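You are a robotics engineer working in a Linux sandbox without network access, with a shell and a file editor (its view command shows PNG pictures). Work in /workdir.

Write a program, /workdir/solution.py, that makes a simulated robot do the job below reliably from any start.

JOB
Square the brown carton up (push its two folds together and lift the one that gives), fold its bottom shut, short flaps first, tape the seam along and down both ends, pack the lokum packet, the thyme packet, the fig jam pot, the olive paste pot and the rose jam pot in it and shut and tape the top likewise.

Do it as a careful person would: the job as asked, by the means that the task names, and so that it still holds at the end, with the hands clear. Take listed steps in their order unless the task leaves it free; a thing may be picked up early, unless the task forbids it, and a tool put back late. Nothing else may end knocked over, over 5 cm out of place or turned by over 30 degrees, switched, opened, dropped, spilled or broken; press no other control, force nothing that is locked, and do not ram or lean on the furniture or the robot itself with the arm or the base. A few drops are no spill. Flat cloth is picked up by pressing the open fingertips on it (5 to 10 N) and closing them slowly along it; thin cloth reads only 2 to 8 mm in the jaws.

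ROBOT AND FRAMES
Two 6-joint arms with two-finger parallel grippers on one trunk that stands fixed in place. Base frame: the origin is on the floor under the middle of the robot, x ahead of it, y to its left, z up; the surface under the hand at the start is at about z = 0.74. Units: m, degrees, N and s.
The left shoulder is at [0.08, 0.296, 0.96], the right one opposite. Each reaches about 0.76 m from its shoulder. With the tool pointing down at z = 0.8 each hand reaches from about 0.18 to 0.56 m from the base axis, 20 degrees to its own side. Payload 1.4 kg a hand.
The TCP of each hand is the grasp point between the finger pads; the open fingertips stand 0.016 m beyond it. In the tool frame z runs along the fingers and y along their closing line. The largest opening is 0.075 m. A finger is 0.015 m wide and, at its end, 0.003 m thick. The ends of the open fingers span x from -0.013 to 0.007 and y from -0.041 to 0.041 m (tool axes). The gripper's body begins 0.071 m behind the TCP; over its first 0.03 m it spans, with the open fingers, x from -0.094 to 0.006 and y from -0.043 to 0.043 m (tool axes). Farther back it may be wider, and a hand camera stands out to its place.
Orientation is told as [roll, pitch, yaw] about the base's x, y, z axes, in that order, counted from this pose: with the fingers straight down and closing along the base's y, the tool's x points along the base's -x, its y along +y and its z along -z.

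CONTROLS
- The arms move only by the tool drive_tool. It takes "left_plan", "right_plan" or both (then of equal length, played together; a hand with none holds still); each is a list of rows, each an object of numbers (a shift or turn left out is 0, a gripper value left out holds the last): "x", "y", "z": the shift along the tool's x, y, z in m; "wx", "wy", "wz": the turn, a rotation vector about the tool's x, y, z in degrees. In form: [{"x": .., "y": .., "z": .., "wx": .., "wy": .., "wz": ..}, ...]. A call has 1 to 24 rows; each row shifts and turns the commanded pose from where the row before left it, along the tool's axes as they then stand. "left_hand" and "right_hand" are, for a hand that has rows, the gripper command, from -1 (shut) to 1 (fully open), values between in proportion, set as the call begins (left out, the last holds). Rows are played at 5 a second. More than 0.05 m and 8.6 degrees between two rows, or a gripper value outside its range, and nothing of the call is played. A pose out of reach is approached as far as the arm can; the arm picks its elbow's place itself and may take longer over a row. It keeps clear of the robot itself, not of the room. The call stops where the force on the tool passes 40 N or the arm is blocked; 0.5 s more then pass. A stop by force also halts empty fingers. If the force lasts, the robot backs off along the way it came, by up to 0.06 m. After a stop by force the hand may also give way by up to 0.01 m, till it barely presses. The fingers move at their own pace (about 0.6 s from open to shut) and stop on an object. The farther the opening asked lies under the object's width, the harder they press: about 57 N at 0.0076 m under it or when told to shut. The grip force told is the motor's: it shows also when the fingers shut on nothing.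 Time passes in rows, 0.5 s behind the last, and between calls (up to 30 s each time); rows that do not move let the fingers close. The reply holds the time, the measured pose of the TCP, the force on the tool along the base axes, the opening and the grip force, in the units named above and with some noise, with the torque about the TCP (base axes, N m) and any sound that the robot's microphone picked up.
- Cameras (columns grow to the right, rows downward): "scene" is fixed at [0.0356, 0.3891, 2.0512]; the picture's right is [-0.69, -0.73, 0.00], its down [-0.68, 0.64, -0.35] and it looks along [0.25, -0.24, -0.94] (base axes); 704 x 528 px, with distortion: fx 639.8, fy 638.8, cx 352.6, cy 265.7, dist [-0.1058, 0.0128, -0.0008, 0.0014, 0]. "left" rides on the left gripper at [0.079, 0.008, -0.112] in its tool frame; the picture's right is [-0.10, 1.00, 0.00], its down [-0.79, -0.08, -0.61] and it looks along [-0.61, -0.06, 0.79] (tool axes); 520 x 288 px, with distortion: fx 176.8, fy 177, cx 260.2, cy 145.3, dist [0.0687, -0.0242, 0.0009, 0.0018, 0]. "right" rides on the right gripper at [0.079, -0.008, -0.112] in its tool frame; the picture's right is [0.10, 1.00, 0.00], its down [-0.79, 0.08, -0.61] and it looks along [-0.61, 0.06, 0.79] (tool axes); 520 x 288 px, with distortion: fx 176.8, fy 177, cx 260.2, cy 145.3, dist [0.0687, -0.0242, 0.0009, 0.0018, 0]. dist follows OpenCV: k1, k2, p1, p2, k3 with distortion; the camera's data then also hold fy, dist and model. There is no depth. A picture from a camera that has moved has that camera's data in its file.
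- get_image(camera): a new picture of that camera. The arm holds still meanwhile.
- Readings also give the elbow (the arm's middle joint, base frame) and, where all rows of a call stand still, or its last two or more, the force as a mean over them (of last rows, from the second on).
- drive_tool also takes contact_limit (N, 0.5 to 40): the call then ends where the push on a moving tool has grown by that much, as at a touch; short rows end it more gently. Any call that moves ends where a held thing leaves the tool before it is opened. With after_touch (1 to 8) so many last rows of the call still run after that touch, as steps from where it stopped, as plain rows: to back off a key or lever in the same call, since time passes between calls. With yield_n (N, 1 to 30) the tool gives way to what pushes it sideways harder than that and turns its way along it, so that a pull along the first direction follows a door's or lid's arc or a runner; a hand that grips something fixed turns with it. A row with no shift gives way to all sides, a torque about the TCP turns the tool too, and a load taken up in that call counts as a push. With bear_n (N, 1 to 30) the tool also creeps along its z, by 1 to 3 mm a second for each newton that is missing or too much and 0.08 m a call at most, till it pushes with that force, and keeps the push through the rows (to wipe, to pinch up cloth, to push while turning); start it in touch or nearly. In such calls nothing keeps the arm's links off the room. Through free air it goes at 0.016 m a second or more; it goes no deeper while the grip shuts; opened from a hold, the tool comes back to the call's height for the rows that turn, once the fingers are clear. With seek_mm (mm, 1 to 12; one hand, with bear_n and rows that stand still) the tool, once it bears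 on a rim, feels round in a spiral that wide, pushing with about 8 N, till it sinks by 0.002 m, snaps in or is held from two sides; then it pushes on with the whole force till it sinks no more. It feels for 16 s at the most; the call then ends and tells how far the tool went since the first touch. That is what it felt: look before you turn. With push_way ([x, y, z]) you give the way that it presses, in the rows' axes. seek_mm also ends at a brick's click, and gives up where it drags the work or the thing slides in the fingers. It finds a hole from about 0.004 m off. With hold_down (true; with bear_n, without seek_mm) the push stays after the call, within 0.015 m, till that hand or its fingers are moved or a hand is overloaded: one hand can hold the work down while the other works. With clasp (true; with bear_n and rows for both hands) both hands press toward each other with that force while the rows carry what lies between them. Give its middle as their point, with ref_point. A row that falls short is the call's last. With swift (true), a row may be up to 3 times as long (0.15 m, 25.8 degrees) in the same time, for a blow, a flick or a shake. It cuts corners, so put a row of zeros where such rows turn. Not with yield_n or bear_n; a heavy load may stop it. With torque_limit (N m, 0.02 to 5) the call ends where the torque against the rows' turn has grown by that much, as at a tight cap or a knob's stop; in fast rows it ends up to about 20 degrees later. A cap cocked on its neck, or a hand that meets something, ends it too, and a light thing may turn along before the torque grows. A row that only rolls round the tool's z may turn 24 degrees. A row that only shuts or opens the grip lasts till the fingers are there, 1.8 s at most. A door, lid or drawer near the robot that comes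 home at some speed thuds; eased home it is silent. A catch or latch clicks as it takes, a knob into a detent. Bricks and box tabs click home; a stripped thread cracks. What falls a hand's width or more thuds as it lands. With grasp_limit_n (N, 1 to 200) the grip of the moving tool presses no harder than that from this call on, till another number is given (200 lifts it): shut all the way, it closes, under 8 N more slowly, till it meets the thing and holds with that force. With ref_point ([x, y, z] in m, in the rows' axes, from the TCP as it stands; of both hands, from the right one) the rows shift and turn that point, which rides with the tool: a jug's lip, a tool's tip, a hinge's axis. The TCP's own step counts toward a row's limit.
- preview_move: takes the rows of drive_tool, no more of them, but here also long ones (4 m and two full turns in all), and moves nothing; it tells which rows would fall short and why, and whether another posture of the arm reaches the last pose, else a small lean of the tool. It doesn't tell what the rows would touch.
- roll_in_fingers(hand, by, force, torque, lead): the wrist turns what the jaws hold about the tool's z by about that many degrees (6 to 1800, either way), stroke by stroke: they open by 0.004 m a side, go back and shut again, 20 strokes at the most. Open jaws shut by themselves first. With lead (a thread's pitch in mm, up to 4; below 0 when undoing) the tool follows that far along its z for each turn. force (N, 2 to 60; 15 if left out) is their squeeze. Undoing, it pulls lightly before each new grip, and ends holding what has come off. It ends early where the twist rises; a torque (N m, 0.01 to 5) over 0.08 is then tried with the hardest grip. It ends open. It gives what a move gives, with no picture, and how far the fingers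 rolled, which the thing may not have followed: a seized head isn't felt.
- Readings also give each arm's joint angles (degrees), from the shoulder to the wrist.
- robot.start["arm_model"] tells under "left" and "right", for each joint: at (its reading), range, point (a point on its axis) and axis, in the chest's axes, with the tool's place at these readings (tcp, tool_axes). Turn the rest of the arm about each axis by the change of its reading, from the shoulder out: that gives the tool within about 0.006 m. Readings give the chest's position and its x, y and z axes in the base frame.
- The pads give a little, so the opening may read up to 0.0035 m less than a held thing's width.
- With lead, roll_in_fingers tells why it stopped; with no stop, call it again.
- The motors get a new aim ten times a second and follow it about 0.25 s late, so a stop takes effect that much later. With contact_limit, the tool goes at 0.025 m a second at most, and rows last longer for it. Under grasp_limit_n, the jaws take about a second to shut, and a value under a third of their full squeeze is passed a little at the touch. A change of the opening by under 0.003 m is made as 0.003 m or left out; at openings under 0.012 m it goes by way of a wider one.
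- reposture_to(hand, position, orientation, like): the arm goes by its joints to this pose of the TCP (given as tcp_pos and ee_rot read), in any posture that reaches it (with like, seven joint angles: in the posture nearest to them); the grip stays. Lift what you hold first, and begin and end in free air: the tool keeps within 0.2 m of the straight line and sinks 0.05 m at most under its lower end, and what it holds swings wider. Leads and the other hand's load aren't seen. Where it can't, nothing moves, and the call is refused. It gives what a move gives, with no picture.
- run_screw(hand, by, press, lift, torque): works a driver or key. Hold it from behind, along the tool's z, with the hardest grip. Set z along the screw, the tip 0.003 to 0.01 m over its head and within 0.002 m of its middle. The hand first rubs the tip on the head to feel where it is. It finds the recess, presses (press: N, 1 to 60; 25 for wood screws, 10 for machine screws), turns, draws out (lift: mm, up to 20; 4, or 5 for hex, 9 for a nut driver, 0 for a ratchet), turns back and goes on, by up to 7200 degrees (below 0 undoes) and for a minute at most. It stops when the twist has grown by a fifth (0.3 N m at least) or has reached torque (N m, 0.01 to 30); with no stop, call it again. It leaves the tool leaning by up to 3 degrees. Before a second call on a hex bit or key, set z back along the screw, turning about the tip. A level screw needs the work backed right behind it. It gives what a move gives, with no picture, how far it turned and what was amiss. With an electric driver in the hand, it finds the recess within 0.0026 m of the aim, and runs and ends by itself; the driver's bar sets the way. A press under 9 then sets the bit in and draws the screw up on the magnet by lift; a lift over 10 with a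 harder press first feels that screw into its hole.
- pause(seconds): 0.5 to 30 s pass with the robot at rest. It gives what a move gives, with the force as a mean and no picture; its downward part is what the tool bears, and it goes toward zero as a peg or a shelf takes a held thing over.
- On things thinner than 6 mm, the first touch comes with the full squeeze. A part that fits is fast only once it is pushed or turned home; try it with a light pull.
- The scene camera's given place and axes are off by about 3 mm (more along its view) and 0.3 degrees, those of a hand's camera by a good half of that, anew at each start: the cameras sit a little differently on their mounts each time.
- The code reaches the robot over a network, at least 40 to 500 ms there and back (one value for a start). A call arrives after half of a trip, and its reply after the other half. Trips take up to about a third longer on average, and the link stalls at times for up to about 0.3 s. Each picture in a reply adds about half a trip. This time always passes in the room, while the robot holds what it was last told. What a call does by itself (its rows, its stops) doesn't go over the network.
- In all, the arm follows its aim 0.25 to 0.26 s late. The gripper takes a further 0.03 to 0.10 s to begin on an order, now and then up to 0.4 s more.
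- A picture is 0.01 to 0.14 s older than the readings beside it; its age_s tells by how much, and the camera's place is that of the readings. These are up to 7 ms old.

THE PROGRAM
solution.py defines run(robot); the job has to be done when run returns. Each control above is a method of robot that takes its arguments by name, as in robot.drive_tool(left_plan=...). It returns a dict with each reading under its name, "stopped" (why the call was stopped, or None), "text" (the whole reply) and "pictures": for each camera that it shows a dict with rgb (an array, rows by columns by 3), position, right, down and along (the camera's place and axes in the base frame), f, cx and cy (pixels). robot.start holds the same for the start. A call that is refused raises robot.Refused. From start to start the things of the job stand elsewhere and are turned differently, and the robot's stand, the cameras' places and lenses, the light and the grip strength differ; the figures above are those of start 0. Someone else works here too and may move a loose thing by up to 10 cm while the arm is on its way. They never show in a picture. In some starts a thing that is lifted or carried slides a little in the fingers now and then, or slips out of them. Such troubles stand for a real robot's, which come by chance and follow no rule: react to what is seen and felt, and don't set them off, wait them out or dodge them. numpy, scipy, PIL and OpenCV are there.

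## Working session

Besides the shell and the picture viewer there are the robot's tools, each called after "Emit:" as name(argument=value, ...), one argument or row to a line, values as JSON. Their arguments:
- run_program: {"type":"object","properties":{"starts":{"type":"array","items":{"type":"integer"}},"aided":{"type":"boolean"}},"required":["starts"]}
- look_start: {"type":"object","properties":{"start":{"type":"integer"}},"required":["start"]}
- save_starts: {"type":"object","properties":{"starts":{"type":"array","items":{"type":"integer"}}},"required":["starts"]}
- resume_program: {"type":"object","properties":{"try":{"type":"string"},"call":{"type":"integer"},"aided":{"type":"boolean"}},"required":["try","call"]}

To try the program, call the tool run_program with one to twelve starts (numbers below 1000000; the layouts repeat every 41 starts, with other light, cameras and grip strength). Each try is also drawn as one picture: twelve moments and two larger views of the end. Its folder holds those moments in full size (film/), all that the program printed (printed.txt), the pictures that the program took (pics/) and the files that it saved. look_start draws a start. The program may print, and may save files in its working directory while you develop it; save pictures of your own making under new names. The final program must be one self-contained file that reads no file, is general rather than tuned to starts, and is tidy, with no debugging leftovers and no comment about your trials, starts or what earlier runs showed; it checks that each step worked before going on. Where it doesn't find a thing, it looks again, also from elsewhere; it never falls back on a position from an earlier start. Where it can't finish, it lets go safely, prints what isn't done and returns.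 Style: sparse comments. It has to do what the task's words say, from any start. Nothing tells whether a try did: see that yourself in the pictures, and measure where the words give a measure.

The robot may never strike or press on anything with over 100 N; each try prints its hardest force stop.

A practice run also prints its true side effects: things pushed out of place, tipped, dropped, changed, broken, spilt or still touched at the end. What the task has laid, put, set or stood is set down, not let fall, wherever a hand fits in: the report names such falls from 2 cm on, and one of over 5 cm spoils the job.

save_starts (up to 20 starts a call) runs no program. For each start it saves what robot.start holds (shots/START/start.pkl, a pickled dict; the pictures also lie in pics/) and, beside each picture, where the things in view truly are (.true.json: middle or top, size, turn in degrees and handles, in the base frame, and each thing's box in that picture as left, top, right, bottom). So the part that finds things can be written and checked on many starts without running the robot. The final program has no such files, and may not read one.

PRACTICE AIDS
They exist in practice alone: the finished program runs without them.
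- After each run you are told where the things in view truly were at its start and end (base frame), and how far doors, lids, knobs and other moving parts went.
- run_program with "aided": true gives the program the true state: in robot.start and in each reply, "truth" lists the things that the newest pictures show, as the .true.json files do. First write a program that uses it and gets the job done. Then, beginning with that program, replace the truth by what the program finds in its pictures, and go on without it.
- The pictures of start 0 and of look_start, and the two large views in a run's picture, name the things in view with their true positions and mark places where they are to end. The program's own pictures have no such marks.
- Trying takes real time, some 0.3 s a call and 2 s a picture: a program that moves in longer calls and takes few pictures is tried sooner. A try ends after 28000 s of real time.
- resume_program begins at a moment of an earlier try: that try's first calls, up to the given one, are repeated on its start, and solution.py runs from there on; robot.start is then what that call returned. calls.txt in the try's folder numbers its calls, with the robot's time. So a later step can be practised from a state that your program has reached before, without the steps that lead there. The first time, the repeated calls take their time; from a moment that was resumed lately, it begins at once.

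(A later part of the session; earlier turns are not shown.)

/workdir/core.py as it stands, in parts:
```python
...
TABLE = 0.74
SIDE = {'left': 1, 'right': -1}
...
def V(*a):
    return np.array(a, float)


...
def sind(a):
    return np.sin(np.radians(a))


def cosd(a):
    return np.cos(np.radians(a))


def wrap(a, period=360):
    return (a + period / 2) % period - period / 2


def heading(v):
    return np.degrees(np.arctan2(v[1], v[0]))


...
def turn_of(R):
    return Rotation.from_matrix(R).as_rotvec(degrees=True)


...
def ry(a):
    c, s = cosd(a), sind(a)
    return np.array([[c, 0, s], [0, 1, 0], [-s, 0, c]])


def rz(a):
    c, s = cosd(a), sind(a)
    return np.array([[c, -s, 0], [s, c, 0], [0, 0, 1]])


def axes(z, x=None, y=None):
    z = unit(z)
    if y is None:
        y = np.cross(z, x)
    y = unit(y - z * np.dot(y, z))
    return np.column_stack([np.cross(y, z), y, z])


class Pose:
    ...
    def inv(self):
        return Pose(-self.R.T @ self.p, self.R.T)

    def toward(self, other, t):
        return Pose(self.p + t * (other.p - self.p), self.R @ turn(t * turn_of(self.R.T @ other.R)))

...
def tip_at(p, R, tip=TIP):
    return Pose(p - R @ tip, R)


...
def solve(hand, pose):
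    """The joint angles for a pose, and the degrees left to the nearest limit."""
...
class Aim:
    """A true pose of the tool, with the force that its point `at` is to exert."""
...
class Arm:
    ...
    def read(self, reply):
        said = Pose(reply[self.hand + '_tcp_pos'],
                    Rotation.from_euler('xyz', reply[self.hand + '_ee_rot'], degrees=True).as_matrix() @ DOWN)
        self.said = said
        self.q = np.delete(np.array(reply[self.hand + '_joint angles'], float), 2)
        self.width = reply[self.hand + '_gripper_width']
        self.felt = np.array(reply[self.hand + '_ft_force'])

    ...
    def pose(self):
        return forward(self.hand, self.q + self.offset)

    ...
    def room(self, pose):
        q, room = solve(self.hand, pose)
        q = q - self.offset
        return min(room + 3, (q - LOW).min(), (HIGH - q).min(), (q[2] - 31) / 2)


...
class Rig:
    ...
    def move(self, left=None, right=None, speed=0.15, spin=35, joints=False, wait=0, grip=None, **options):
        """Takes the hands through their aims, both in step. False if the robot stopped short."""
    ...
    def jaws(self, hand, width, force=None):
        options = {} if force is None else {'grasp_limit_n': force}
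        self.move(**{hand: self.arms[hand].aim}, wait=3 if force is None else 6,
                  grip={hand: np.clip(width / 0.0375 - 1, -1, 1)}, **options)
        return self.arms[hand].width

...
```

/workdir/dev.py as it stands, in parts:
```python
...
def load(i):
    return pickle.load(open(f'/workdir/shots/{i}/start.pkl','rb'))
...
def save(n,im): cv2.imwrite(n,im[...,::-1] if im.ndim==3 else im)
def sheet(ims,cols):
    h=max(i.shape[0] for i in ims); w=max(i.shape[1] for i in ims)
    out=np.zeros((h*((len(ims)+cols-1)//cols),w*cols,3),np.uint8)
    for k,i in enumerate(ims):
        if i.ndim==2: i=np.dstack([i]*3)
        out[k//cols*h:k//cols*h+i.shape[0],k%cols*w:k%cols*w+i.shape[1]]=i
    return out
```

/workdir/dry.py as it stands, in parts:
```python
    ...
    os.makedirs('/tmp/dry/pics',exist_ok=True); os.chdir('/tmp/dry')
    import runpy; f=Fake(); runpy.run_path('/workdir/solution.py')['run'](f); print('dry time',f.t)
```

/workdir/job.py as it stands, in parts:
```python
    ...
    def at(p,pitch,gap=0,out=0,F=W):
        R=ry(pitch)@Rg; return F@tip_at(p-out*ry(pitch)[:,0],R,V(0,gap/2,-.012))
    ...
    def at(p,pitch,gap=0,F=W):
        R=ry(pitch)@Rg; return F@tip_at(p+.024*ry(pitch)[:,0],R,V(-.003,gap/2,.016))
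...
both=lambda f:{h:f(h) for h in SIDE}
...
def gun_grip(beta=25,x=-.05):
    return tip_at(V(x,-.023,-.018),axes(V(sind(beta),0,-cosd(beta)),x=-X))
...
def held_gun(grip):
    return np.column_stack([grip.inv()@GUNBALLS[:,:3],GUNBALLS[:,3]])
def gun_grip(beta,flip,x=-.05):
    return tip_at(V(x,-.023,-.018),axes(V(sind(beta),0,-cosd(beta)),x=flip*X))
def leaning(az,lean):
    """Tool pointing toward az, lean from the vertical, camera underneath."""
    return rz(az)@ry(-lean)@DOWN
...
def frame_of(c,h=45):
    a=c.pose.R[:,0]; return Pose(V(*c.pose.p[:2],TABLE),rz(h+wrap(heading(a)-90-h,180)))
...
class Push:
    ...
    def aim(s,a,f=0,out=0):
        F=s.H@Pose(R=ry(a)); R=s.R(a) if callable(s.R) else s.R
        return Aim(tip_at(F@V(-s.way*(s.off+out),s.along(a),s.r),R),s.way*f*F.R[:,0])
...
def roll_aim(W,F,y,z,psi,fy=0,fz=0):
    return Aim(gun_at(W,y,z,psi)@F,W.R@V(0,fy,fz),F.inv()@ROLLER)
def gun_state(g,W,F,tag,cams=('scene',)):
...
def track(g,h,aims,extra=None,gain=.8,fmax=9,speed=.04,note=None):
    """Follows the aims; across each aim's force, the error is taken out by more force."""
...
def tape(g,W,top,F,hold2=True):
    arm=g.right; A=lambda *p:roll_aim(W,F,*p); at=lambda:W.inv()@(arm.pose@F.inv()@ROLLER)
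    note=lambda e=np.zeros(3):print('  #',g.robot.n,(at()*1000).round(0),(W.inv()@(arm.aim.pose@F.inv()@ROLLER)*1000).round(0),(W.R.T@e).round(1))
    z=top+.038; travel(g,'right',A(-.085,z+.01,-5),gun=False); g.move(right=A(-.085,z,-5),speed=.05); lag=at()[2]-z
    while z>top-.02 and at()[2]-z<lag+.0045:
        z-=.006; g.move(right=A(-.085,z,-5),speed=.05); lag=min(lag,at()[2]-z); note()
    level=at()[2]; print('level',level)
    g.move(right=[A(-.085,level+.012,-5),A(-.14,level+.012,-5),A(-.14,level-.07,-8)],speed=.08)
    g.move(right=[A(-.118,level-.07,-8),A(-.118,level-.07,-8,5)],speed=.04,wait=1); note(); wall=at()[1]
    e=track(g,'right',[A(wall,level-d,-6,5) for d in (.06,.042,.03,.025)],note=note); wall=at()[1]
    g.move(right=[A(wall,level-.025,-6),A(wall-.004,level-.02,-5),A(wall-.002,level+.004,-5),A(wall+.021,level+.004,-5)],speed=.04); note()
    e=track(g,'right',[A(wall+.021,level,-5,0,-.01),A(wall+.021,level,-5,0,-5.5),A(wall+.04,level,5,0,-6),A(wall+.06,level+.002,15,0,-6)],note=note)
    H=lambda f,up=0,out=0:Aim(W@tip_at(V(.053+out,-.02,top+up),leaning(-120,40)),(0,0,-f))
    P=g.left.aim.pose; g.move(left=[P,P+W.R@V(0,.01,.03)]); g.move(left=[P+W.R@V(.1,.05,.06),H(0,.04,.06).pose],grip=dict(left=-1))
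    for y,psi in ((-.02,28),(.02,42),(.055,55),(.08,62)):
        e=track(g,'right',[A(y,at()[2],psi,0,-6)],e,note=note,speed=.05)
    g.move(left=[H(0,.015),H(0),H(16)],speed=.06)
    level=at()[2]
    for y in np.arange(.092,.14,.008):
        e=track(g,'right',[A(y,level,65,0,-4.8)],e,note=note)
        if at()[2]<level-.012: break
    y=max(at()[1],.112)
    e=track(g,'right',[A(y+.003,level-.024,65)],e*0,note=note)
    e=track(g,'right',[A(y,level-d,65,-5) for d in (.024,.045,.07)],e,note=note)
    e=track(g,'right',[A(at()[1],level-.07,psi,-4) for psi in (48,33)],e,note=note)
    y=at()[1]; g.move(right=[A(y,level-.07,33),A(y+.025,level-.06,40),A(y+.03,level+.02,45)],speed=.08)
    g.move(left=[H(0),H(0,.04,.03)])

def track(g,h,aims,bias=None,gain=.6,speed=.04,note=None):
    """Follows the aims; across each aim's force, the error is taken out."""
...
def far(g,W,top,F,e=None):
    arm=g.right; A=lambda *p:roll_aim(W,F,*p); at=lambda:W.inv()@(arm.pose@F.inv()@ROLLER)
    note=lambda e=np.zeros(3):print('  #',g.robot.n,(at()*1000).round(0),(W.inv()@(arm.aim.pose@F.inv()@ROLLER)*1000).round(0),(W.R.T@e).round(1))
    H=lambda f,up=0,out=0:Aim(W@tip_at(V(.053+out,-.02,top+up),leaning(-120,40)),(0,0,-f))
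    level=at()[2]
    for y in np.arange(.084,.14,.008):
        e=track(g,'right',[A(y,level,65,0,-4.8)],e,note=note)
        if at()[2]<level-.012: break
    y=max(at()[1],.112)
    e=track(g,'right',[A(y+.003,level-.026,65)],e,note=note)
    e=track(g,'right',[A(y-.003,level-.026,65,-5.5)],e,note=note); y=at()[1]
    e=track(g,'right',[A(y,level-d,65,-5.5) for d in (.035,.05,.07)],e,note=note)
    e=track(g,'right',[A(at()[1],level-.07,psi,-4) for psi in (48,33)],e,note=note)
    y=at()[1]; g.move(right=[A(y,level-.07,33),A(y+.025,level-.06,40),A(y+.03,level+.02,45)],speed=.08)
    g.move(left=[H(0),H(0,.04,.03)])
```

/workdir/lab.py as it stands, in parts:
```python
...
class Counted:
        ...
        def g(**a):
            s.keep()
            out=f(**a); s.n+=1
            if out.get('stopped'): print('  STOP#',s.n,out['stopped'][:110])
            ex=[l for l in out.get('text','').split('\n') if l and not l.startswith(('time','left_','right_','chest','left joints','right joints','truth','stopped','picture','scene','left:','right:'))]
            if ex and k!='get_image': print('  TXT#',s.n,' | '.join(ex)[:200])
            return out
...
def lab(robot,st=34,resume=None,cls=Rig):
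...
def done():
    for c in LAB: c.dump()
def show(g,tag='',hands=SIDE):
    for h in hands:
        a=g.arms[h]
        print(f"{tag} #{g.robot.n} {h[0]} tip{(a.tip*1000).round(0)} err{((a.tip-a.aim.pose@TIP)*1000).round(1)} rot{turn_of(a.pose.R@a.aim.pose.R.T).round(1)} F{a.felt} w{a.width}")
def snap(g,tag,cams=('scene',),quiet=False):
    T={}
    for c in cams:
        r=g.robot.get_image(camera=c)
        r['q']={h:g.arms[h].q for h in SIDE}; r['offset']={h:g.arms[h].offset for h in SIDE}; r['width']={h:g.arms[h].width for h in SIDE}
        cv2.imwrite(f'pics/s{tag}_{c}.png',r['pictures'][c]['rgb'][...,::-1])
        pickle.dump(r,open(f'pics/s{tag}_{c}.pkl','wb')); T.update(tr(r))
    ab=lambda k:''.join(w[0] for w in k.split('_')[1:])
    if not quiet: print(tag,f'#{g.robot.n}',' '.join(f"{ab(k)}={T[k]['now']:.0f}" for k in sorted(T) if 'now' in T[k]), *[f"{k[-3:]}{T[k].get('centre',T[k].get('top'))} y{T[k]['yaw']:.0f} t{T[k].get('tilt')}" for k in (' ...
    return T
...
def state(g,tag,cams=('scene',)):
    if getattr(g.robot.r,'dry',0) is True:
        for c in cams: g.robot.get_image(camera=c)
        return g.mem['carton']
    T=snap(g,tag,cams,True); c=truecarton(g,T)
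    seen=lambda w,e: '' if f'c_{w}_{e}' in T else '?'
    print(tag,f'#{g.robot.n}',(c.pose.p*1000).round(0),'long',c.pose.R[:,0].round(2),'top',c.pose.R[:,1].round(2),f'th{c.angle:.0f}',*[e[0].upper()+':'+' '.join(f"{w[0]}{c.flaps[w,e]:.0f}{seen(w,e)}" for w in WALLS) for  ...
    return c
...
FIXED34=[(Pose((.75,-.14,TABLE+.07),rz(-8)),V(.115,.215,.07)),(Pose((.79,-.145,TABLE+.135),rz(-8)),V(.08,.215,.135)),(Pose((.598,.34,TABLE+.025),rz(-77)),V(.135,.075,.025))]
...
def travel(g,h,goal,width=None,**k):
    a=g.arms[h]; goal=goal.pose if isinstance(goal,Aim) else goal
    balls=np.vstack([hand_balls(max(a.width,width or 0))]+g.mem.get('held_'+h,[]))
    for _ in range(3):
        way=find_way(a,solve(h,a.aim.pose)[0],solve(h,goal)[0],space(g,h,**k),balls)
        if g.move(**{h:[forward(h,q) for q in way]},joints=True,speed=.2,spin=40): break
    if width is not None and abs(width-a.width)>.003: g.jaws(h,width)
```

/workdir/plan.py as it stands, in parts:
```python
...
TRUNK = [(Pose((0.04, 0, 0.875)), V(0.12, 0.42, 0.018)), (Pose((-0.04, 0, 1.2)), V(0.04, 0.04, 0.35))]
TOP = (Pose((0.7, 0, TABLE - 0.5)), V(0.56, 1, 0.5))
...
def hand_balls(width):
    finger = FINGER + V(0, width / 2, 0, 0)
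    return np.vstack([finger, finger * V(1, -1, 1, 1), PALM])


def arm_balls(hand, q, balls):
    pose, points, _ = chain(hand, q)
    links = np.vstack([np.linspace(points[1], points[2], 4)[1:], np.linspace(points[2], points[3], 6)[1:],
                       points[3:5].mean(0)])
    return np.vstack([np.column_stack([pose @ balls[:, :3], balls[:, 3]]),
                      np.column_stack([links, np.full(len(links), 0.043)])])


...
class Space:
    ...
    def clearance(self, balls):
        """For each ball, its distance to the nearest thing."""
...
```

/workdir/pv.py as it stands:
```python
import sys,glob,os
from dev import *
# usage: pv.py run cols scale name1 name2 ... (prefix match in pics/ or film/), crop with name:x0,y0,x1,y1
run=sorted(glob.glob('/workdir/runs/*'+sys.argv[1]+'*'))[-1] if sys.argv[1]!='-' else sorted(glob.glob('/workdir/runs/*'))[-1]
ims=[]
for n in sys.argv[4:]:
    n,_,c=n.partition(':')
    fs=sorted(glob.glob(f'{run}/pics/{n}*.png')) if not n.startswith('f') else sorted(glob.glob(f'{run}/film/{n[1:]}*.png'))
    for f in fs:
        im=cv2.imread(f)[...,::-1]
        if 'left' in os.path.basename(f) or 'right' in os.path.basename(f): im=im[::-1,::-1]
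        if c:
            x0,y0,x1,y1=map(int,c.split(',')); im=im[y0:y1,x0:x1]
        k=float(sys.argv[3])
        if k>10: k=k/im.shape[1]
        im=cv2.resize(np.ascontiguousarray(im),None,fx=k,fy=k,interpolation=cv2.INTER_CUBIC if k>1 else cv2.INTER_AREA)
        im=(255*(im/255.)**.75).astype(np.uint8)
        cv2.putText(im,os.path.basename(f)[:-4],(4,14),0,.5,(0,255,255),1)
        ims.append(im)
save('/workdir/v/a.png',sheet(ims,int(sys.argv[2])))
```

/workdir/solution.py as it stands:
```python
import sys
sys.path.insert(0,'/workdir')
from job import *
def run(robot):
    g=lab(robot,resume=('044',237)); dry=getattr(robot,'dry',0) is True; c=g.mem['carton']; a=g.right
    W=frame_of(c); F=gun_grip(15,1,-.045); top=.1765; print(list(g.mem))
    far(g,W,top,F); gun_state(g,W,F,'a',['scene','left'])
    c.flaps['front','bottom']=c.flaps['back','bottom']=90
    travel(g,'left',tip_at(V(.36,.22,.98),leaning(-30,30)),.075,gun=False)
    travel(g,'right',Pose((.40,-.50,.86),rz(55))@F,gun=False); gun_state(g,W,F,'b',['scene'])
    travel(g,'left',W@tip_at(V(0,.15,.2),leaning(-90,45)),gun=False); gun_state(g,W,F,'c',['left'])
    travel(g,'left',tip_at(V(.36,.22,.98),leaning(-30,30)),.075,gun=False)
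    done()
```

View /workdir/v/a.png

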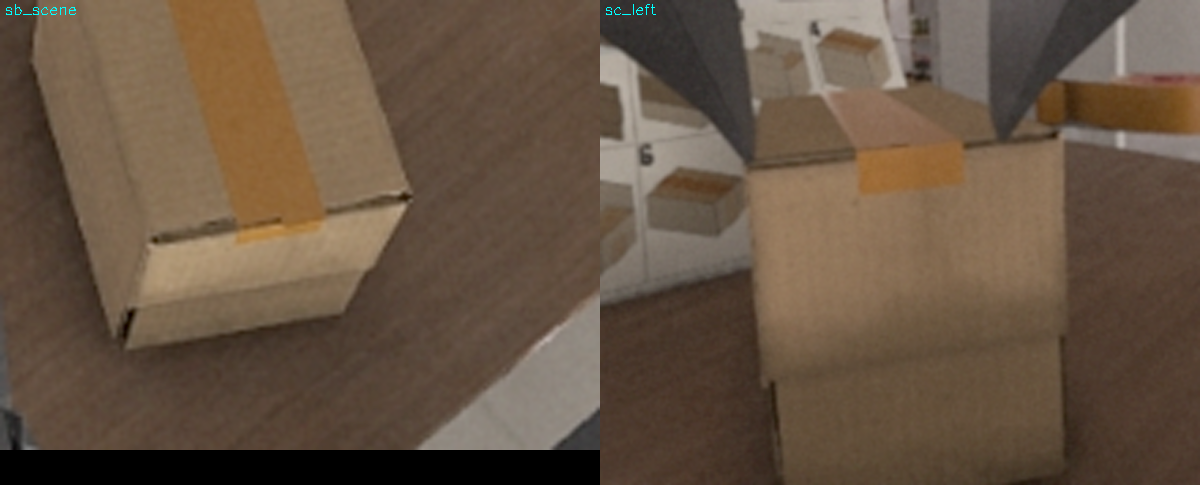

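```bash
cd /workdir
cat > t.py <<'E'
from job import *
F=gun_grip(15,1,-.045); HB=np.vstack([hand_balls(.022),held_gun(F)])
for h,c in ((59,(.425,-.088)),(50,(.42,-.1))):
 W=Pose((*c,TABLE),rz(h))
 for top in (.1765,.109):
  path=[(.08,.012,62),(.115,0,65),(.1155,-.055,65),(.1155,-.055,48),(.1155,-.055,33),(.145,-.04,40),(.145,.03,50)]
  B=np.vstack([arm_balls('right',solve('right',roll_aim(W,F,y,top+z,p).pose)[0],HB) for y,z,p in path]); out=[]
  for w in (0,.075):
   for x in (0,.015,.03,.053):
    best=(-99,)
    for y in (-.06,-.04,-.02,0):
     for az in range(-180,-80,10):
      for lean in (20,30,40,50):
        P=W@tip_at(V(x,y,top),leaning(az,lean)); q,room=solve('left',P)
        if room<10: continue
        a=arm_balls('left',q,hand_balls(w)); d=(np.linalg.norm(a[:,None,:3]-B[:,:3],axis=2)-a[:,None,3]-B[:,3]).min()
        best=max(best,(round(d*1000),y,az,lean,round(room)))
    out.append((w,x,best))
  print(h,top,*out,sep='\n   ')
E
python t.py
```

```text
59
   0.1765
   (0, 0, (45, -0.06, -150, 50, 12))
   (0, 0.015, (54, -0.06, -150, 50, 12))
   (0, 0.03, (63, -0.06, -150, 50, 11))
   (0, 0.053, (76, -0.06, -150, 50, 10))
   (0.075, 0, (33, -0.06, -150, 50, 12))
   (0.075, 0.015, (38, -0.06, -150, 50, 12))
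   (0.075, 0.03, (45, -0.06, -150, 50, 11))
   (0.075, 0.053, (54, -0.06, -150, 50, 10))
59
   0.109
   (0, 0, (51, -0.06, -150, 50, 21))
   (0, 0.015, (59, -0.06, -150, 50, 21))
   (0, 0.03, (68, -0.06, -150, 50, 21))
   (0, 0.053, (83, -0.06, -150, 50, 20))
   (0.075, 0, (35, -0.06, -130, 40, 22))
   (0.075, 0.015, (38, -0.06, -150, 50, 21))
   (0.075, 0.03, (45, -0.06, -150, 50, 21))
   (0.075, 0.053, (54, -0.06, -150, 50, 20))
50
   0.1765
   (0, 0, (18, -0.02, -150, 50, 18))
   (0, 0.015, (28, -0.02, -150, 50, 17))
   (0, 0.03, (34, -0.02, -150, 50, 15))
   (0, 0.053, (44, 0, -150, 50, 21))
   (0.075, 0, (17, -0.06, -140, 50, 12))
   (0.075, 0.015, (24, -0.06, -140, 50, 11))
   (0.075, 0.03, (28, -0.06, -140, 50, 10))
   (0.075, 0.053, (34, -0.06, -130, 50, 19))
50
   0.109
   (0, 0, (31, -0.02, -160, 50, 13))
   (0, 0.015, (37, -0.02, -160, 50, 11))
   (0, 0.03, (39, -0.02, -150, 50, 25))
   (0, 0.053, (49, 0, -160, 50, 15))
   (0.075, 0, (26, -0.06, -140, 50, 21))
   (0.075, 0.015, (30, -0.06, -140, 50, 21))
   (0.075, 0.03, (34, -0.06, -140, 50, 19))
   (0.075, 0.053, (41, -0.06, -140, 50, 17))
```

```bash
cd /workdir; python - <<'E'
s=open('job.py').read()
i=s.rindex('def far'); t=s[i:].replace("V(.053+out,-.02,top+up),leaning(-120,40)","V(out,-.025,top+up),leaning(-145,45)").replace("    level=at()[2]\n","    level=at()[2]; g.move(left=[H(0,.03,.02),H(0,.008)]); g.move(left=[H(0),H(20)],speed=.05); show(g,'',['left'])\n").replace("note=note)\n    e=track(g,'right',[A(at()[1],level-.07,psi","note=note); gun_state(g,W,F,'w')\n    e=track(g,'right',[A(at()[1],level-.07,psi").replace('level,65','level,68').replace('.026,65','.026,70').replace('d,65,-5.5','d,70,-6').replace("(W.R.T@e).round(1))","(W.R.T@e).round(1),(W.R.T@arm.felt).round(0),(W.R.T@turn_of(arm.pose.R@arm.aim.pose.R.T)).round(1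))")
open('job.py','w').write(s[:i]+t)
s=open('solution.py').read().replace("('044',237)","('044',236)")
open('solution.py','w').write(s)
E
python dry.py | grep -v '^ *#'
```

```text
['F', 'carton', 'held_right']
dry time 40.800000000000004
```

Emit:
resume_program(
  try="044_start34",
  call=236,
  aided=true,
)

```text
start 34: the program ran to its end; ended at 501 s after 27 calls; force stops 0; side effects: w gun is still touched; picture: runs/046_start34/film.png
truly, at the start (base frame, m): brown carton middle [0.444, -0.048, 0.742], turned -100.0 degrees; lokum packet middle [0.545, 0.395, 0.759], turned -77.0 degrees; brown carton inside top [0.4, -0.04, 0.813], turned -100.0 degrees; thyme packet middle [0.571, 0.278, 0.761], turned -77.0 degrees; fig jam pot middle [0.614, 0.441, 0.765], turned -77.0 degrees; olive paste pot middle [0.632, 0.363, 0.765], turned -77.0 degrees; rose jam pot middle [0.649, 0.285, 0.765], turned -77.0 degrees; brown carton left bottom flap middle [0.368, -0.004, 0.748], turned to 0.0 degrees (shut 90.0, open 0.0); brown carton front bottom flap middle [0.359, -0.033, 0.742], turned to 0.0 degrees (shut 90.0, open 0.0); brown carton back bottom flap middle [0.334, -0.171, 0.751], turned to 0.0 degrees (shut 90.0, open 0.0); brown carton left wall middle [0.449, -0.019, 0.748], turned to 2.0 degrees (shut 90.0, open 0.0); brown carton back wall middle [0.419, -0.186, 0.751], turned to 178.0 degrees (shut 90.0, open 0.0); brown carton left top flap middle [0.53, -0.033, 0.748], turned to 0.0 degrees (shut 90.0, open 0.0); brown carton front top flap middle [0.529, -0.063, 0.742], turned to 0.0 degrees (shut 90.0, open 0.0); brown carton back top flap middle [0.504, -0.201, 0.751], turned to 0.0 degrees (shut 90.0, open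 0.0)
truly, at the end (base frame, m): brown carton middle [0.387, -0.15, 0.861], turned -32.0 degrees; lokum packet middle [0.545, 0.395, 0.759], turned -77.0 degrees; brown carton inside top [0.424, -0.089, 0.906], turned -32.0 degrees; thyme packet middle [0.571, 0.278, 0.761], turned -77.0 degrees; fig jam pot middle [0.614, 0.441, 0.765], turned -77.0 degrees; olive paste pot middle [0.632, 0.363, 0.765], turned -77.0 degrees; rose jam pot middle [0.649, 0.285, 0.765], turned -77.0 degrees; red tape gun middle [0.401, -0.503, 0.863], turned 55.0 degrees; brown carton left wall middle [0.341, -0.037, 0.861], turned to 87.2 degrees (shut 90.0, open 0.0); brown carton left bottom flap middle [0.37, -0.057, 0.907], turned to 92.5 degrees (shut 90.0, open 0.0); brown carton back wall middle [0.468, -0.031, 0.861], turned to 92.8 degrees (shut 90.0, open 0.0); brown carton back bottom flap middle [0.449, -0.062, 0.912], turned to 90.4 degrees (shut 90.0, open 0.0); brown carton left top flap middle [0.34, -0.037, 0.779], turned to -0.1 degrees (shut 90.0, open 0.0); brown carton back top flap middle [0.468, -0.031, 0.775], turned to -0.0 degrees (shut 90.0, open 0.0); brown carton front bottom flap middle [0.406, -0.12, 0.912], turned to 90.3 degrees (shut 90.0, open 0.0); cream gift tray middle [0.598, 0.34, 0.746], turned -77.0 degrees
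truly, parts that move: brown carton left bottom flap turns from 90 (shut) to 0 (open) degrees: 0 at the start, 0 to 92.5 on the way, 92.5 at the end; brown carton front bottom flap turns from 90 (shut) to 0 (open) degrees: 0 at the start, 0 to 90.4 on the way, 90.3 at the end; brown carton back bottom flap turns from 90 (shut) to 0 (open) degrees: 0 at the start, 0 to 90.4 on the way, 90.4 at the end; brown carton left wall turns from 90 (shut) to 0 (open) degrees: 2 at the start, 2 to 87.2 on the way, 87.2 at the end; brown carton back wall turns from 90 (shut) to 0 (open) degrees: 178 at the start, 92.8 to 178 on the way, 92.8 at the end; brown carton left top flap turns from 90 (shut) to 0 (open) degrees: 0 at the start, -0.1 to 0 on the way, -0.1 at the end; brown carton front top flap turns from 90 (shut) to 0 (open) degrees: 0 at the start, 0 to 0.7 on the way, 0.7 at the end; brown carton back top flap turns from 90 (shut) to 0 (open) degrees: 0 at the start, 0 to 0.8 on the way, -0 at the end
['F', 'carton', 'held_right']
 #238 l tip[ 444. -100.  909.] err[-4.7  2.3 -7.1] rot[1.4 1.3 0.3] F[ 3.7 -2.1 21. ] w0.0
  # 239 [ -5.  87. 186.] [  0.  84. 187.] [ 2.8 -1.9  0. ] [-0. -0.  3.] [ 0.1  0.1 -0.1]
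  # 240 [ -5.  89. 186.] [  3.  90. 187.] [ 6.1 -0.2  0. ] [-0. -3.  1.] [-0.2  0.1 -1. ]
  TXT# 241 heard: rip
  # 241 [ -1. 100. 186.] [  6. 100. 187.] [ 6.7 -0.4  0. ] [-6. -4.  1.] [-0.2  0.2 -0.4]
  # 242 [  4. 117. 176.] [  7. 108. 187.] [ 4.5 -5.8  0. ] [-1. -1. -1.] [ 2.3 -0.3 -0. ]
  # 243 [  1. 124. 165.] [  5. 110. 187.] [  3.8 -10.3   0. ] [ 0. -1. -2.] [3.7 0.5 0.2]
  # 244 [  1. 120. 162.] [  4. 116. 161.] [ 3.3 -6.5 -0.6] [-0. -0.  0.] [-0.2  0.1  0.5]
  TXT# 245 heard: rip
  # 245 [ -2. 116. 162.] [  3. 114. 161.] [ 4.7 -6.5 -0.8] [ 0.  6. -2.] [-0.5  0.5 -0.2]
  # 246 [  5. 115. 156.] [  5. 109. 152.] [ 2.  -6.5 -2.9] [-2.  8.  2.] [-0.2 -0.1  0.9]
  TXT# 247 heard: rip
  # 247 [  3. 116. 139.] [  2. 109. 134.] [ 0.1 -6.5 -3.7] [2. 5. 1.] [ 0.2 -0.6  1. ]
  TXT# 248 heard: rip
  # 248 [  2. 117. 116.] [  0. 109. 114.] [-0.9 -6.5 -2.8] [1. 6. 1.] [ 0.3 -0.6  1.2]
w #248 roller[  2. 117. 116.] aim[  0. 109. 114.] F[1. 6. 1.] L[ 0. -1. 21.] off[-3.  3. -5.] dh[-8.  3. -7.] box[ -1.  -0. 121.] h0 f90 b90 
  # 250 [ -0. 115. 120.] [ -1. 110. 115.] [-0.7 -6.5 -4.1] [-1.  6. -3.] [ 0.1 -0.8  0.3]
  TXT# 251 heard: snap
  # 251 [  3. 117. 121.] [ -1. 110. 113.] [-2.4 -6.5 -6.5] [ 0.  7. -7.] [ 0.2 -1.5  0.5]
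a #253 roller[ -3. 151. 207.] aim[  0. 147. 207.] F[-0. -0. -7.] L[-1.  7. -4.] off[ -3.   4. -10.] dh[ -6.   5. -11.] box[ -1.  -0. 121.] h-0 f90 b90 
b #259 roller[-227. -254.  124.] aim[-226. -257.  120.] F[-1. -1. -4.] L[ 0. -2.  1.] off[-0. -5.  0.] dh[ 0. -5. -0.] box[ -1.  -0. 121.] h0 f90 b90 
c #261 roller[-228. -254.  123.] aim[-226. -257.  120.] F[ 0.  2. -4.] L[-1. -1.  2.] off[ 0. -5.  0.] dh[ 1. -5.  0.] box[ -1.  -0. 121.] h-0 f90 b90
```

```bash
cd /workdir; python pv.py - 2 500 sb_scene:390,200,550,320 sc_left:160,110,380,288
```

```text
(no output)
```

View /workdir/v/a.png

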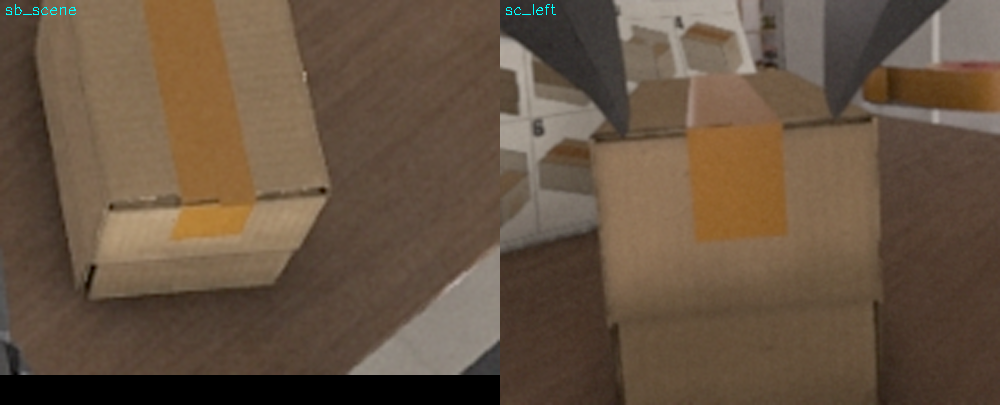

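```bash
cd /workdir
cat > t.py <<'E'
from dev import *
import cv2
ims=[]
for i in range(40):
    s=load(i); im=top(s['pictures']['scene'],z=.745,x0=.1,x1=.9,y0=-.75,y1=.6,res=.0045).copy()
    im=(255*(im/255.)**.7).astype(np.uint8)
    P=lambda x,y:(int((.6-y)/.0045),int((.9-x)/.0045))
    cv2.circle(im,P(.42,-.1),int(.125/.0045),(0,255,0),1); cv2.line(im,P(.1,0),P(.14,0),(255,0,0),1)
    cv2.putText(im,str(i),(2,14),0,.5,(0,255,255),2); ims.append(im)
save('v/a.png',sheet(ims,5))
E
python t.py
```

```text
(no output)
```

View /workdir/v/a.png

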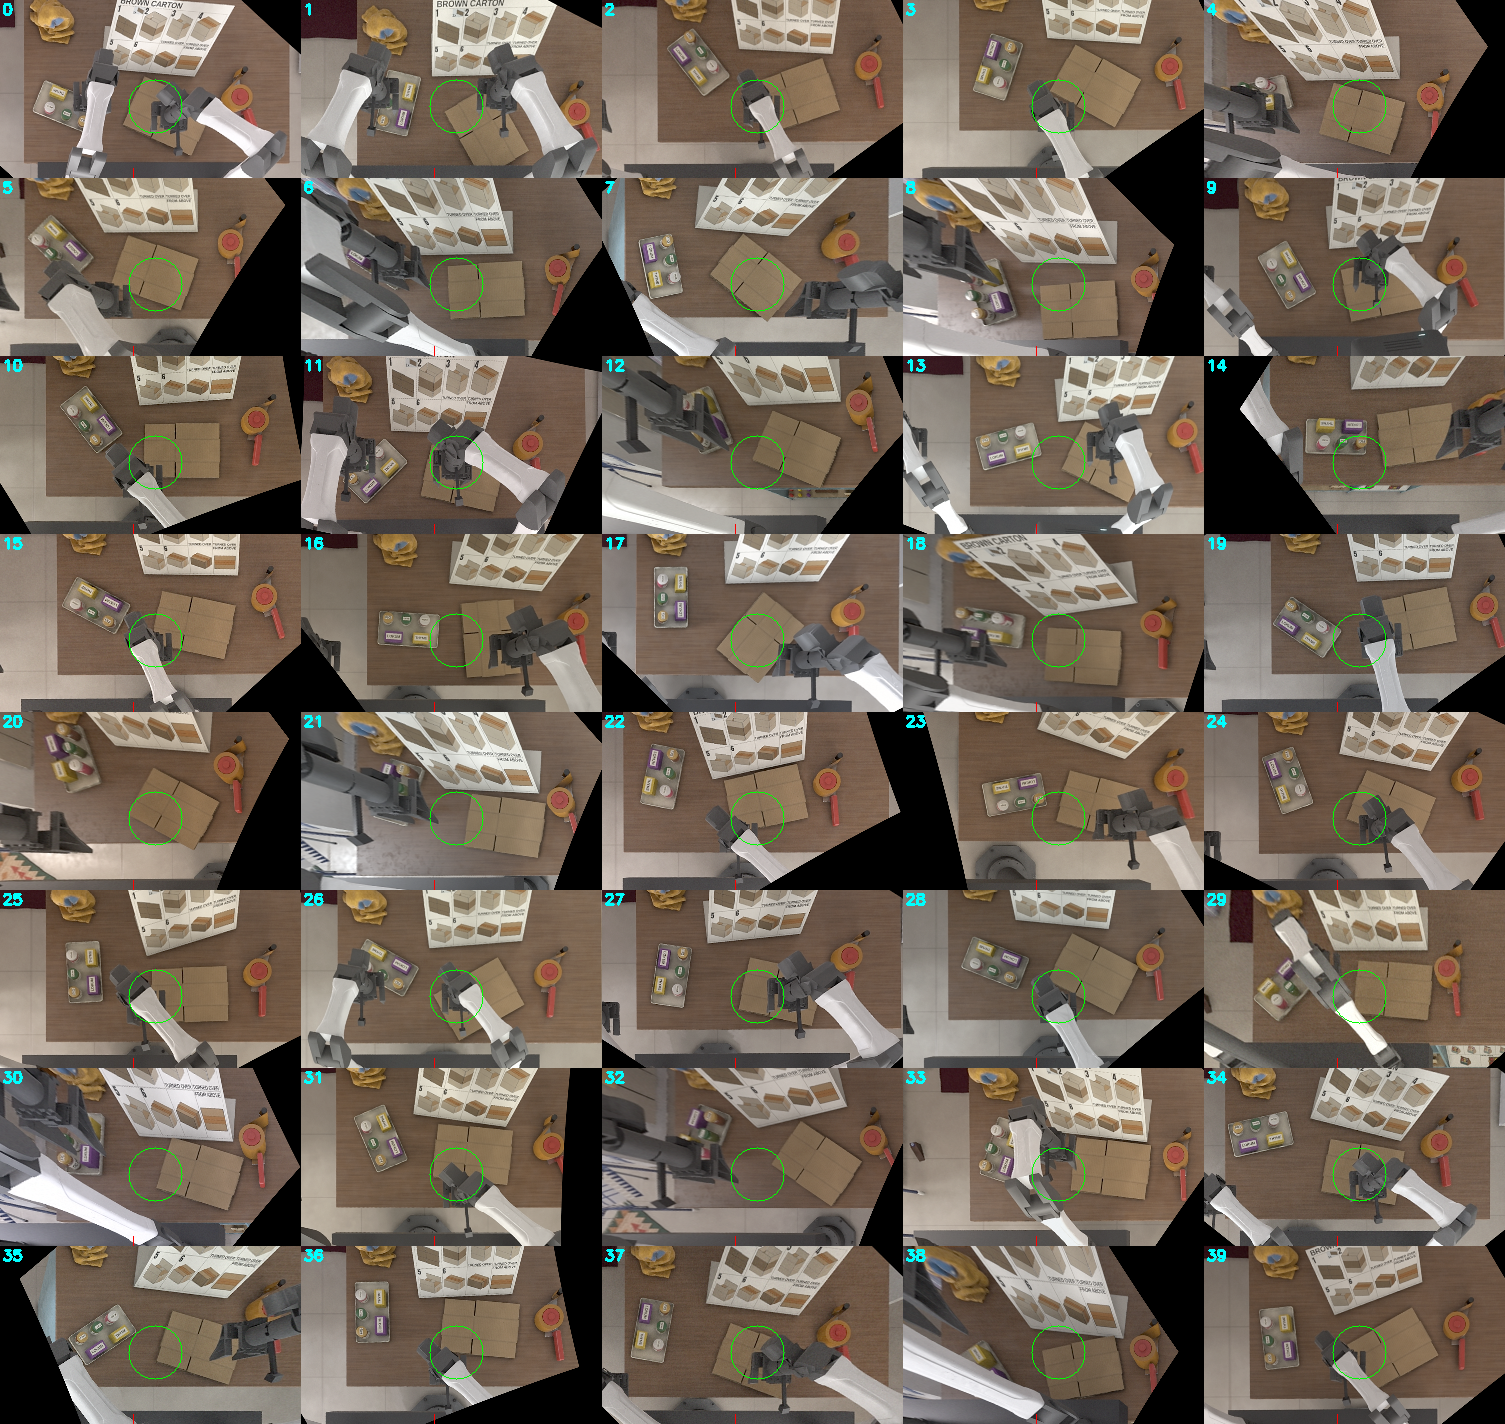

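```bash
cd /workdir; cat > t.py <<'E'
from job import *
def hand(h,B,half,d,tau,flip):
    s=SIDE[h]; D=ry(d)@X; z=-s*Y*cosd(tau)+D*sind(tau)
    return B@tip_at(V(0,s*half,0),axes(z,y=flip*np.cross(Y,D)))
HB=hand_balls(.06)
def score(h,P):
    q,r=solve(h,P); b=arm_balls(h,q,HB); r=min(r,(q[2]-31)/2)
    return min(r,((b[:,2]-b[:,3]).min()-TABLE-.01)*1000,sp.clearance(b).min()*1000),q
sp=Space(TRUNK)
for c in ((.42,-.1),(.40,-.2),(.46,-.12)):
 bis=np.mean([heading(V(*c)-V(.06,s*.3)) for s in (1,-1)])
 for half,zm in ((.0735,.1035),(.1035,.0735)):
  for name,zs,span in (('t1',(.122,.18,zm),90),('t2',(zm,.15,.055),90),('one',(.122,.18,.055),180)):
   for hh in (bis-20,bis,bis+10):
    res=[]
    for h in SIDE:
      best=(-999,)
      for d0 in (range(-30,50,15) if span==90 else range(-120,-50,15)):
        for flip in (1,-1):
          taus=[];m=99
          for t in np.linspace(0,1,7):
            B=Pose((*c,TABLE+np.interp(t,(0,.3,.7,1),(zs[0],zs[1],zs[1],zs[2]))),rz(hh))
            v=max((score(h,hand(h,B,half,d0+span*t,tau,flip))[0],tau) for tau in ((25,40) if span==90 else (-35,-20,0,20,35))); m=min(m,v[0]); taus.append(v[1])
            if m<best[0]: break
          best=max(best,(round(m),d0,flip,taus))
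      res.append(best[:3] if span==90 else best)
    print(c,half,name,round(hh),res)
E
time python t.py
```

```text
(0.42, -0.1) 0.0735 t1 -29 [(2, 0, -1), (8, 45, 1)]
(0.42, -0.1) 0.0735 t1 -9 [(15, 45, 1), (23, 45, -1)]
(0.42, -0.1) 0.0735 t1 1 [(22, 45, -1), (13, 45, -1)]
(0.42, -0.1) 0.0735 t2 -29 [(1, 0, 1), (7, 45, 1)]
(0.42, -0.1) 0.0735 t2 -9 [(9, 45, 1), (7, 45, 1)]
(0.42, -0.1) 0.0735 t2 1 [(19, 30, -1), (12, 15, -1)]
(0.42, -0.1) 0.0735 one -29 [(-35, -90, -1, [-35, -35, 35, 20, 35, 35, 35]), (-11, -75, -1, [-35, -35, -20, 35])]
(0.42, -0.1) 0.0735 one -9 [(8, -60, 1, [-20, 0]), (-2, -75, -1, [-35, -20, 0, 20, 35, 35, 35])]
(0.42, -0.1) 0.0735 one 1 [(-6, -105, 1, [-35, -35, 0, 0, 20, 35, 35]), (-21, -60, 1, [-35, -20, 20, 35, 35, 35, 35])]
(0.42, -0.1) 0.1035 t1 -29 [(2, 0, -1), (3, 45, 1)]
(0.42, -0.1) 0.1035 t1 -9 [(14, 30, 1), (19, 30, -1)]
(0.42, -0.1) 0.1035 t1 1 [(21, 45, -1), (13, 15, -1)]
(0.42, -0.1) 0.1035 t2 -29 [(-1, 0, -1), (1, 45, 1)]
(0.42, -0.1) 0.1035 t2 -9 [(3, 30, -1), (5, 45, 1)]
(0.42, -0.1) 0.1035 t2 1 [(11, 30, -1), (5, 15, 1)]
(0.42, -0.1) 0.1035 one -29 [(-39, -90, -1, [-35, -35, 35, 35, 35, 35, 35]), (-7, -75, 1, [-35, -35, -20, 35])]
(0.42, -0.1) 0.1035 one -9 [(5, -75, -1, [-35, -20, 0, 35, 35, 35, 35]), (-20, -75, 1, [-35, -20, 0, 20, 35, 35, 35])]
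(0.42, -0.1) 0.1035 one 1 [(-1, -75, 1, [-35, 0, 0, 20, 35, 35]), (-24, -60, 1, [-35, -20, 20, 35, 35, 35, 35])]
(0.4, -0.2) 0.0735 t1 -40 [(-3, -30, 1), (-4, 45, 1)]
(0.4, -0.2) 0.0735 t1 -20 [(8, 45, 1), (15, 30, -1)]
(0.4, -0.2) 0.0735 t1 -10 [(15, 30, -1), (12, 15, -1)]
(0.4, -0.2) 0.0735 t2 -40 [(-6, -15, -1), (-6, 45, 1)]
(0.4, -0.2) 0.0735 t2 -20 [(8, 45, 1), (7, 45, 1)]
(0.4, -0.2) 0.0735 t2 -10 [(12, 15, -1), (7, 15, -1)]
(0.4, -0.2) 0.0735 one -40 [(-36, -90, 1, [-35, 35, 20, 35, 35, 35, 35]), (-11, -60, 1, [-35, -35, -20])]
(0.4, -0.2) 0.0735 one -20 [(7, -60, 1, [0, 0, 20, 35, 35, 35]), (-14, -75, 1, [-35, -20, 0, 20, 35, 35, 35])]
(0.4, -0.2) 0.0735 one -10 [(-6, -75, 1, [-20, 0, 0, 35, 35, 35]), (-21, -60, 1, [-35, -20, 20, 35, 35, 35, 35])]
(0.4, -0.2) 0.1035 t1 -40 [(-9, -15, -1), (-5, 45, -1)]
(0.4, -0.2) 0.1035 t1 -20 [(13, 45, 1), (14, 30, -1)]
(0.4, -0.2) 0.1035 t1 -10 [(17, 30, -1), (14, 15, -1)]
(0.4, -0.2) 0.1035 t2 -40 [(-25, -15, 1), (-12, 45, 1)]
(0.4, -0.2) 0.1035 t2 -20 [(2, 15, 1), (2, 45, 1)]
(0.4, -0.2) 0.1035 t2 -10 [(4, 15, -1), (5, 30, 1)]
(0.4, -0.2) 0.1035 one -40 [(-41, -90, 1, [-35, 35, 35, 35, 35, 35, 35]), (-11, -60, 1, [-35, -20, -20, 35, 35, 35, 35])]
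(0.4, -0.2) 0.1035 one -20 [(6, -60, 1, [0]), (-15, -75, 1, [-35, -20, 0])]
(0.4, -0.2) 0.1035 one -10 [(-2, -75, 1, [-20, 0, 0, 35, 35, 35]), (-20, -60, 1, [-35, 0, 20, 35, 35, 35, 35])]
(0.46, -0.12) 0.0735 t1 -31 [(-9, -15, 1), (14, 45, 1)]
(0.46, -0.12) 0.0735 t1 -11 [(12, 15, -1), (23, 30, -1)]
(0.46, -0.12) 0.0735 t1 -1 [(19, 30, -1), (15, 15, -1)]
(0.46, -0.12) 0.0735 t2 -31 [(-9, -15, 1), (13, 45, 1)]
(0.46, -0.12) 0.0735 t2 -11 [(11, 45, 1), (15, 30, 1)]
(0.46, -0.12) 0.0735 t2 -1 [(8, 15, -1), (12, 15, -1)]
(0.46, -0.12) 0.0735 one -31 [(-28, -90, 1, [-35, 35, 20, 35, 35, 35, 35]), (-6, -120, -1, [-35, -35, -35, -35, -20, 35, 35])]
(0.46, -0.12) 0.0735 one -11 [(7, -60, 1, [0, 0]), (-14, -60, 1, [-20, -20, 20, 20, 35, 35, 35])]
(0.46, -0.12) 0.0735 one -1 [(-4, -105, 1, [-35, -20, 0, 0, 35, 35, 35]), (-30, -60, 1, [-35, -20, 20, 35, 35, 35, 35])]
(0.46, -0.12) 0.1035 t1 -31 [(-10, -15, 1), (9, 45, 1)]
(0.46, -0.12) 0.1035 t1 -11 [(12, 15, -1), (17, 30, -1)]
(0.46, -0.12) 0.1035 t1 -1 [(20, 30, -1), (17, 45, 1)]
(0.46, -0.12) 0.1035 t2 -31 [(-23, 0, -1), (8, 45, 1)]
(0.46, -0.12) 0.1035 t2 -11 [(2, 15, 1), (14, 30, 1)]
(0.46, -0.12) 0.1035 t2 -1 [(7, 45, -1), (11, 15, 1)]
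(0.46, -0.12) 0.1035 one -31 [(-33, -90, 1, [-35, 35, 20, 35, 35, 35, 35]), (-4, -75, -1, [-35, -35, -20, 20])]
(0.46, -0.12) 0.1035 one -11 [(4, -60, 1, [0]), (-16, -60, 1, [-20, -20, 20, 35, 35, 35, 35])]
(0.46, -0.12) 0.1035 one -1 [(1, -75, 1, [-20, 0, 0, 35, 35, 35]), (-34, -60, 1, [-35, 0, 20, 35, 35, 35, 35])]
real	0m4.013s
user	0m4.087s
sys	0m0.032s
```

```bash
cd /workdir; cat >> job.py <<'E'
def roll_over(g,A,B,high,low,along=.1035,half=.0735,span=78,width=.045):
    """A, B: frames on the table before and after; the top goes toward +x; the hands clasp along y."""
    def body(t,phi,lift):
        F=A.toward(B,t); return Pose(F.p+(high*cosd(phi)+along*sind(phi)+lift)*Z,F.R@ry(phi))
    def hand(h,C,way,out=0,f=0):
        s=SIDE[h]; d,tau,flip=way; D=ry(d)@X; R=axes(-s*Y*cosd(tau)+D*sind(tau),y=flip*np.cross(Y,D))
        at=V(.005 if R[1,0]*s<0 else -.01,0,.016)
        return Aim(C@tip_at(V(0,s*(half+out),0),R,at),-s*f*C.R[:,1],at)
    path=[body(0,0,0),body(0,0,.025)]+[body(min(1,p/50),p,.025) for p in (20,40,60,span)]+[body(1,span,0),Pose(B.p+(along-.003)*Z,B.R@ry(span+3))]
    HB=hand_balls(width); ways={}
    for h in SIDE:
        sp=Space(TRUNK+[TOP]+FIXED34)
        def score(way):
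            m=99
            for C in path:
                P=hand(h,C,way).pose; m=min(m,g.arms[h].room(P),1000*sp.clearance(arm_balls(h,solve(h,P)[0],HB)).min()-5)
            return m
        ways[h]=max(((d,tau,flip) for d in range(-15,61,15) for tau in (22,35) for flip in (1,-1)),key=score); print(h,ways[h],round(score(ways[h])))
    for h in SIDE: g.jaws(h,width); travel(g,h,hand(h,path[0],ways[h],.025),gun=False)
    g.move(**both(lambda h:[hand(h,path[0],ways[h],.002),hand(h,path[0],ways[h],0,8)]),speed=.04,wait=1); show(g); state(g,'t0')
    g.move(**both(lambda h:[hand(h,C,ways[h],0,8) for C in path[1:-2]]),speed=.1,spin=30); show(g); state(g,'t1')
    g.move(**both(lambda h:[hand(h,path[-2],ways[h],0,8),hand(h,path[-1],ways[h],0,3),hand(h,path[-1],ways[h],0,0),hand(h,path[-1],ways[h],.025)]),speed=.05)
    c=g.mem['carton']
    if getattr(g.robot.r,'dry',0) is True: c.pose=Pose(B.p+along*Z,B.R@ry(90))@path[0].inv()@c.pose
    return state(g,'t2')
E
cat > solution.py <<'E'
import sys
sys.path.insert(0,'/workdir')
from job import *
import lab as L
def run(robot):
    g=lab(robot,resume=('046',261)); dry=getattr(robot,'dry',0) is True; c=g.mem['carton']; a=g.right
    F=gun_grip(15,1,-.045); G=Pose((.40,-.50,.769),rz(55))
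    g.move(right=G@F+.012*Z,speed=.1); g.move(right=G@F,speed=.03); a.load=None; g.move(right=G@F+(-.002*Z),speed=.03); g.jaws('right',.06); g.move(right=G@F+.07*Z); del g.mem['held_right']
    FIXED34.append((G,V(.154,.065,.029)))
    c=state(g,'a'); W=frame_of(c); A=W@Pose(R=rz(-90)); M=Pose((.42,-.09,TABLE),rz(-10))
    c=roll_over(g,A,M,.122,.1035)
    u=c.pose.R[:,2]; A=Pose(V(*c.pose.p[:2],TABLE),rz(wrap(heading(u)-90,180)))
    c=roll_over(g,A,Pose((.42,-.09,TABLE),rz(-22)),.1035,0,along=.0545)
    for h in SIDE: travel(g,h,tip_at(V(.36,.3*SIDE[h],.98),leaning(0,30)),.075,gun=False)
    state(g,'z')
    done()
E
python dry.py | grep -v '^ *#'
```

```text
left (15, 35, -1) 24
right (60, 22, 1) 5
left (15, 35, 1) 6
right (60, 35, 1) 18
dry time 64.30000000000001
```

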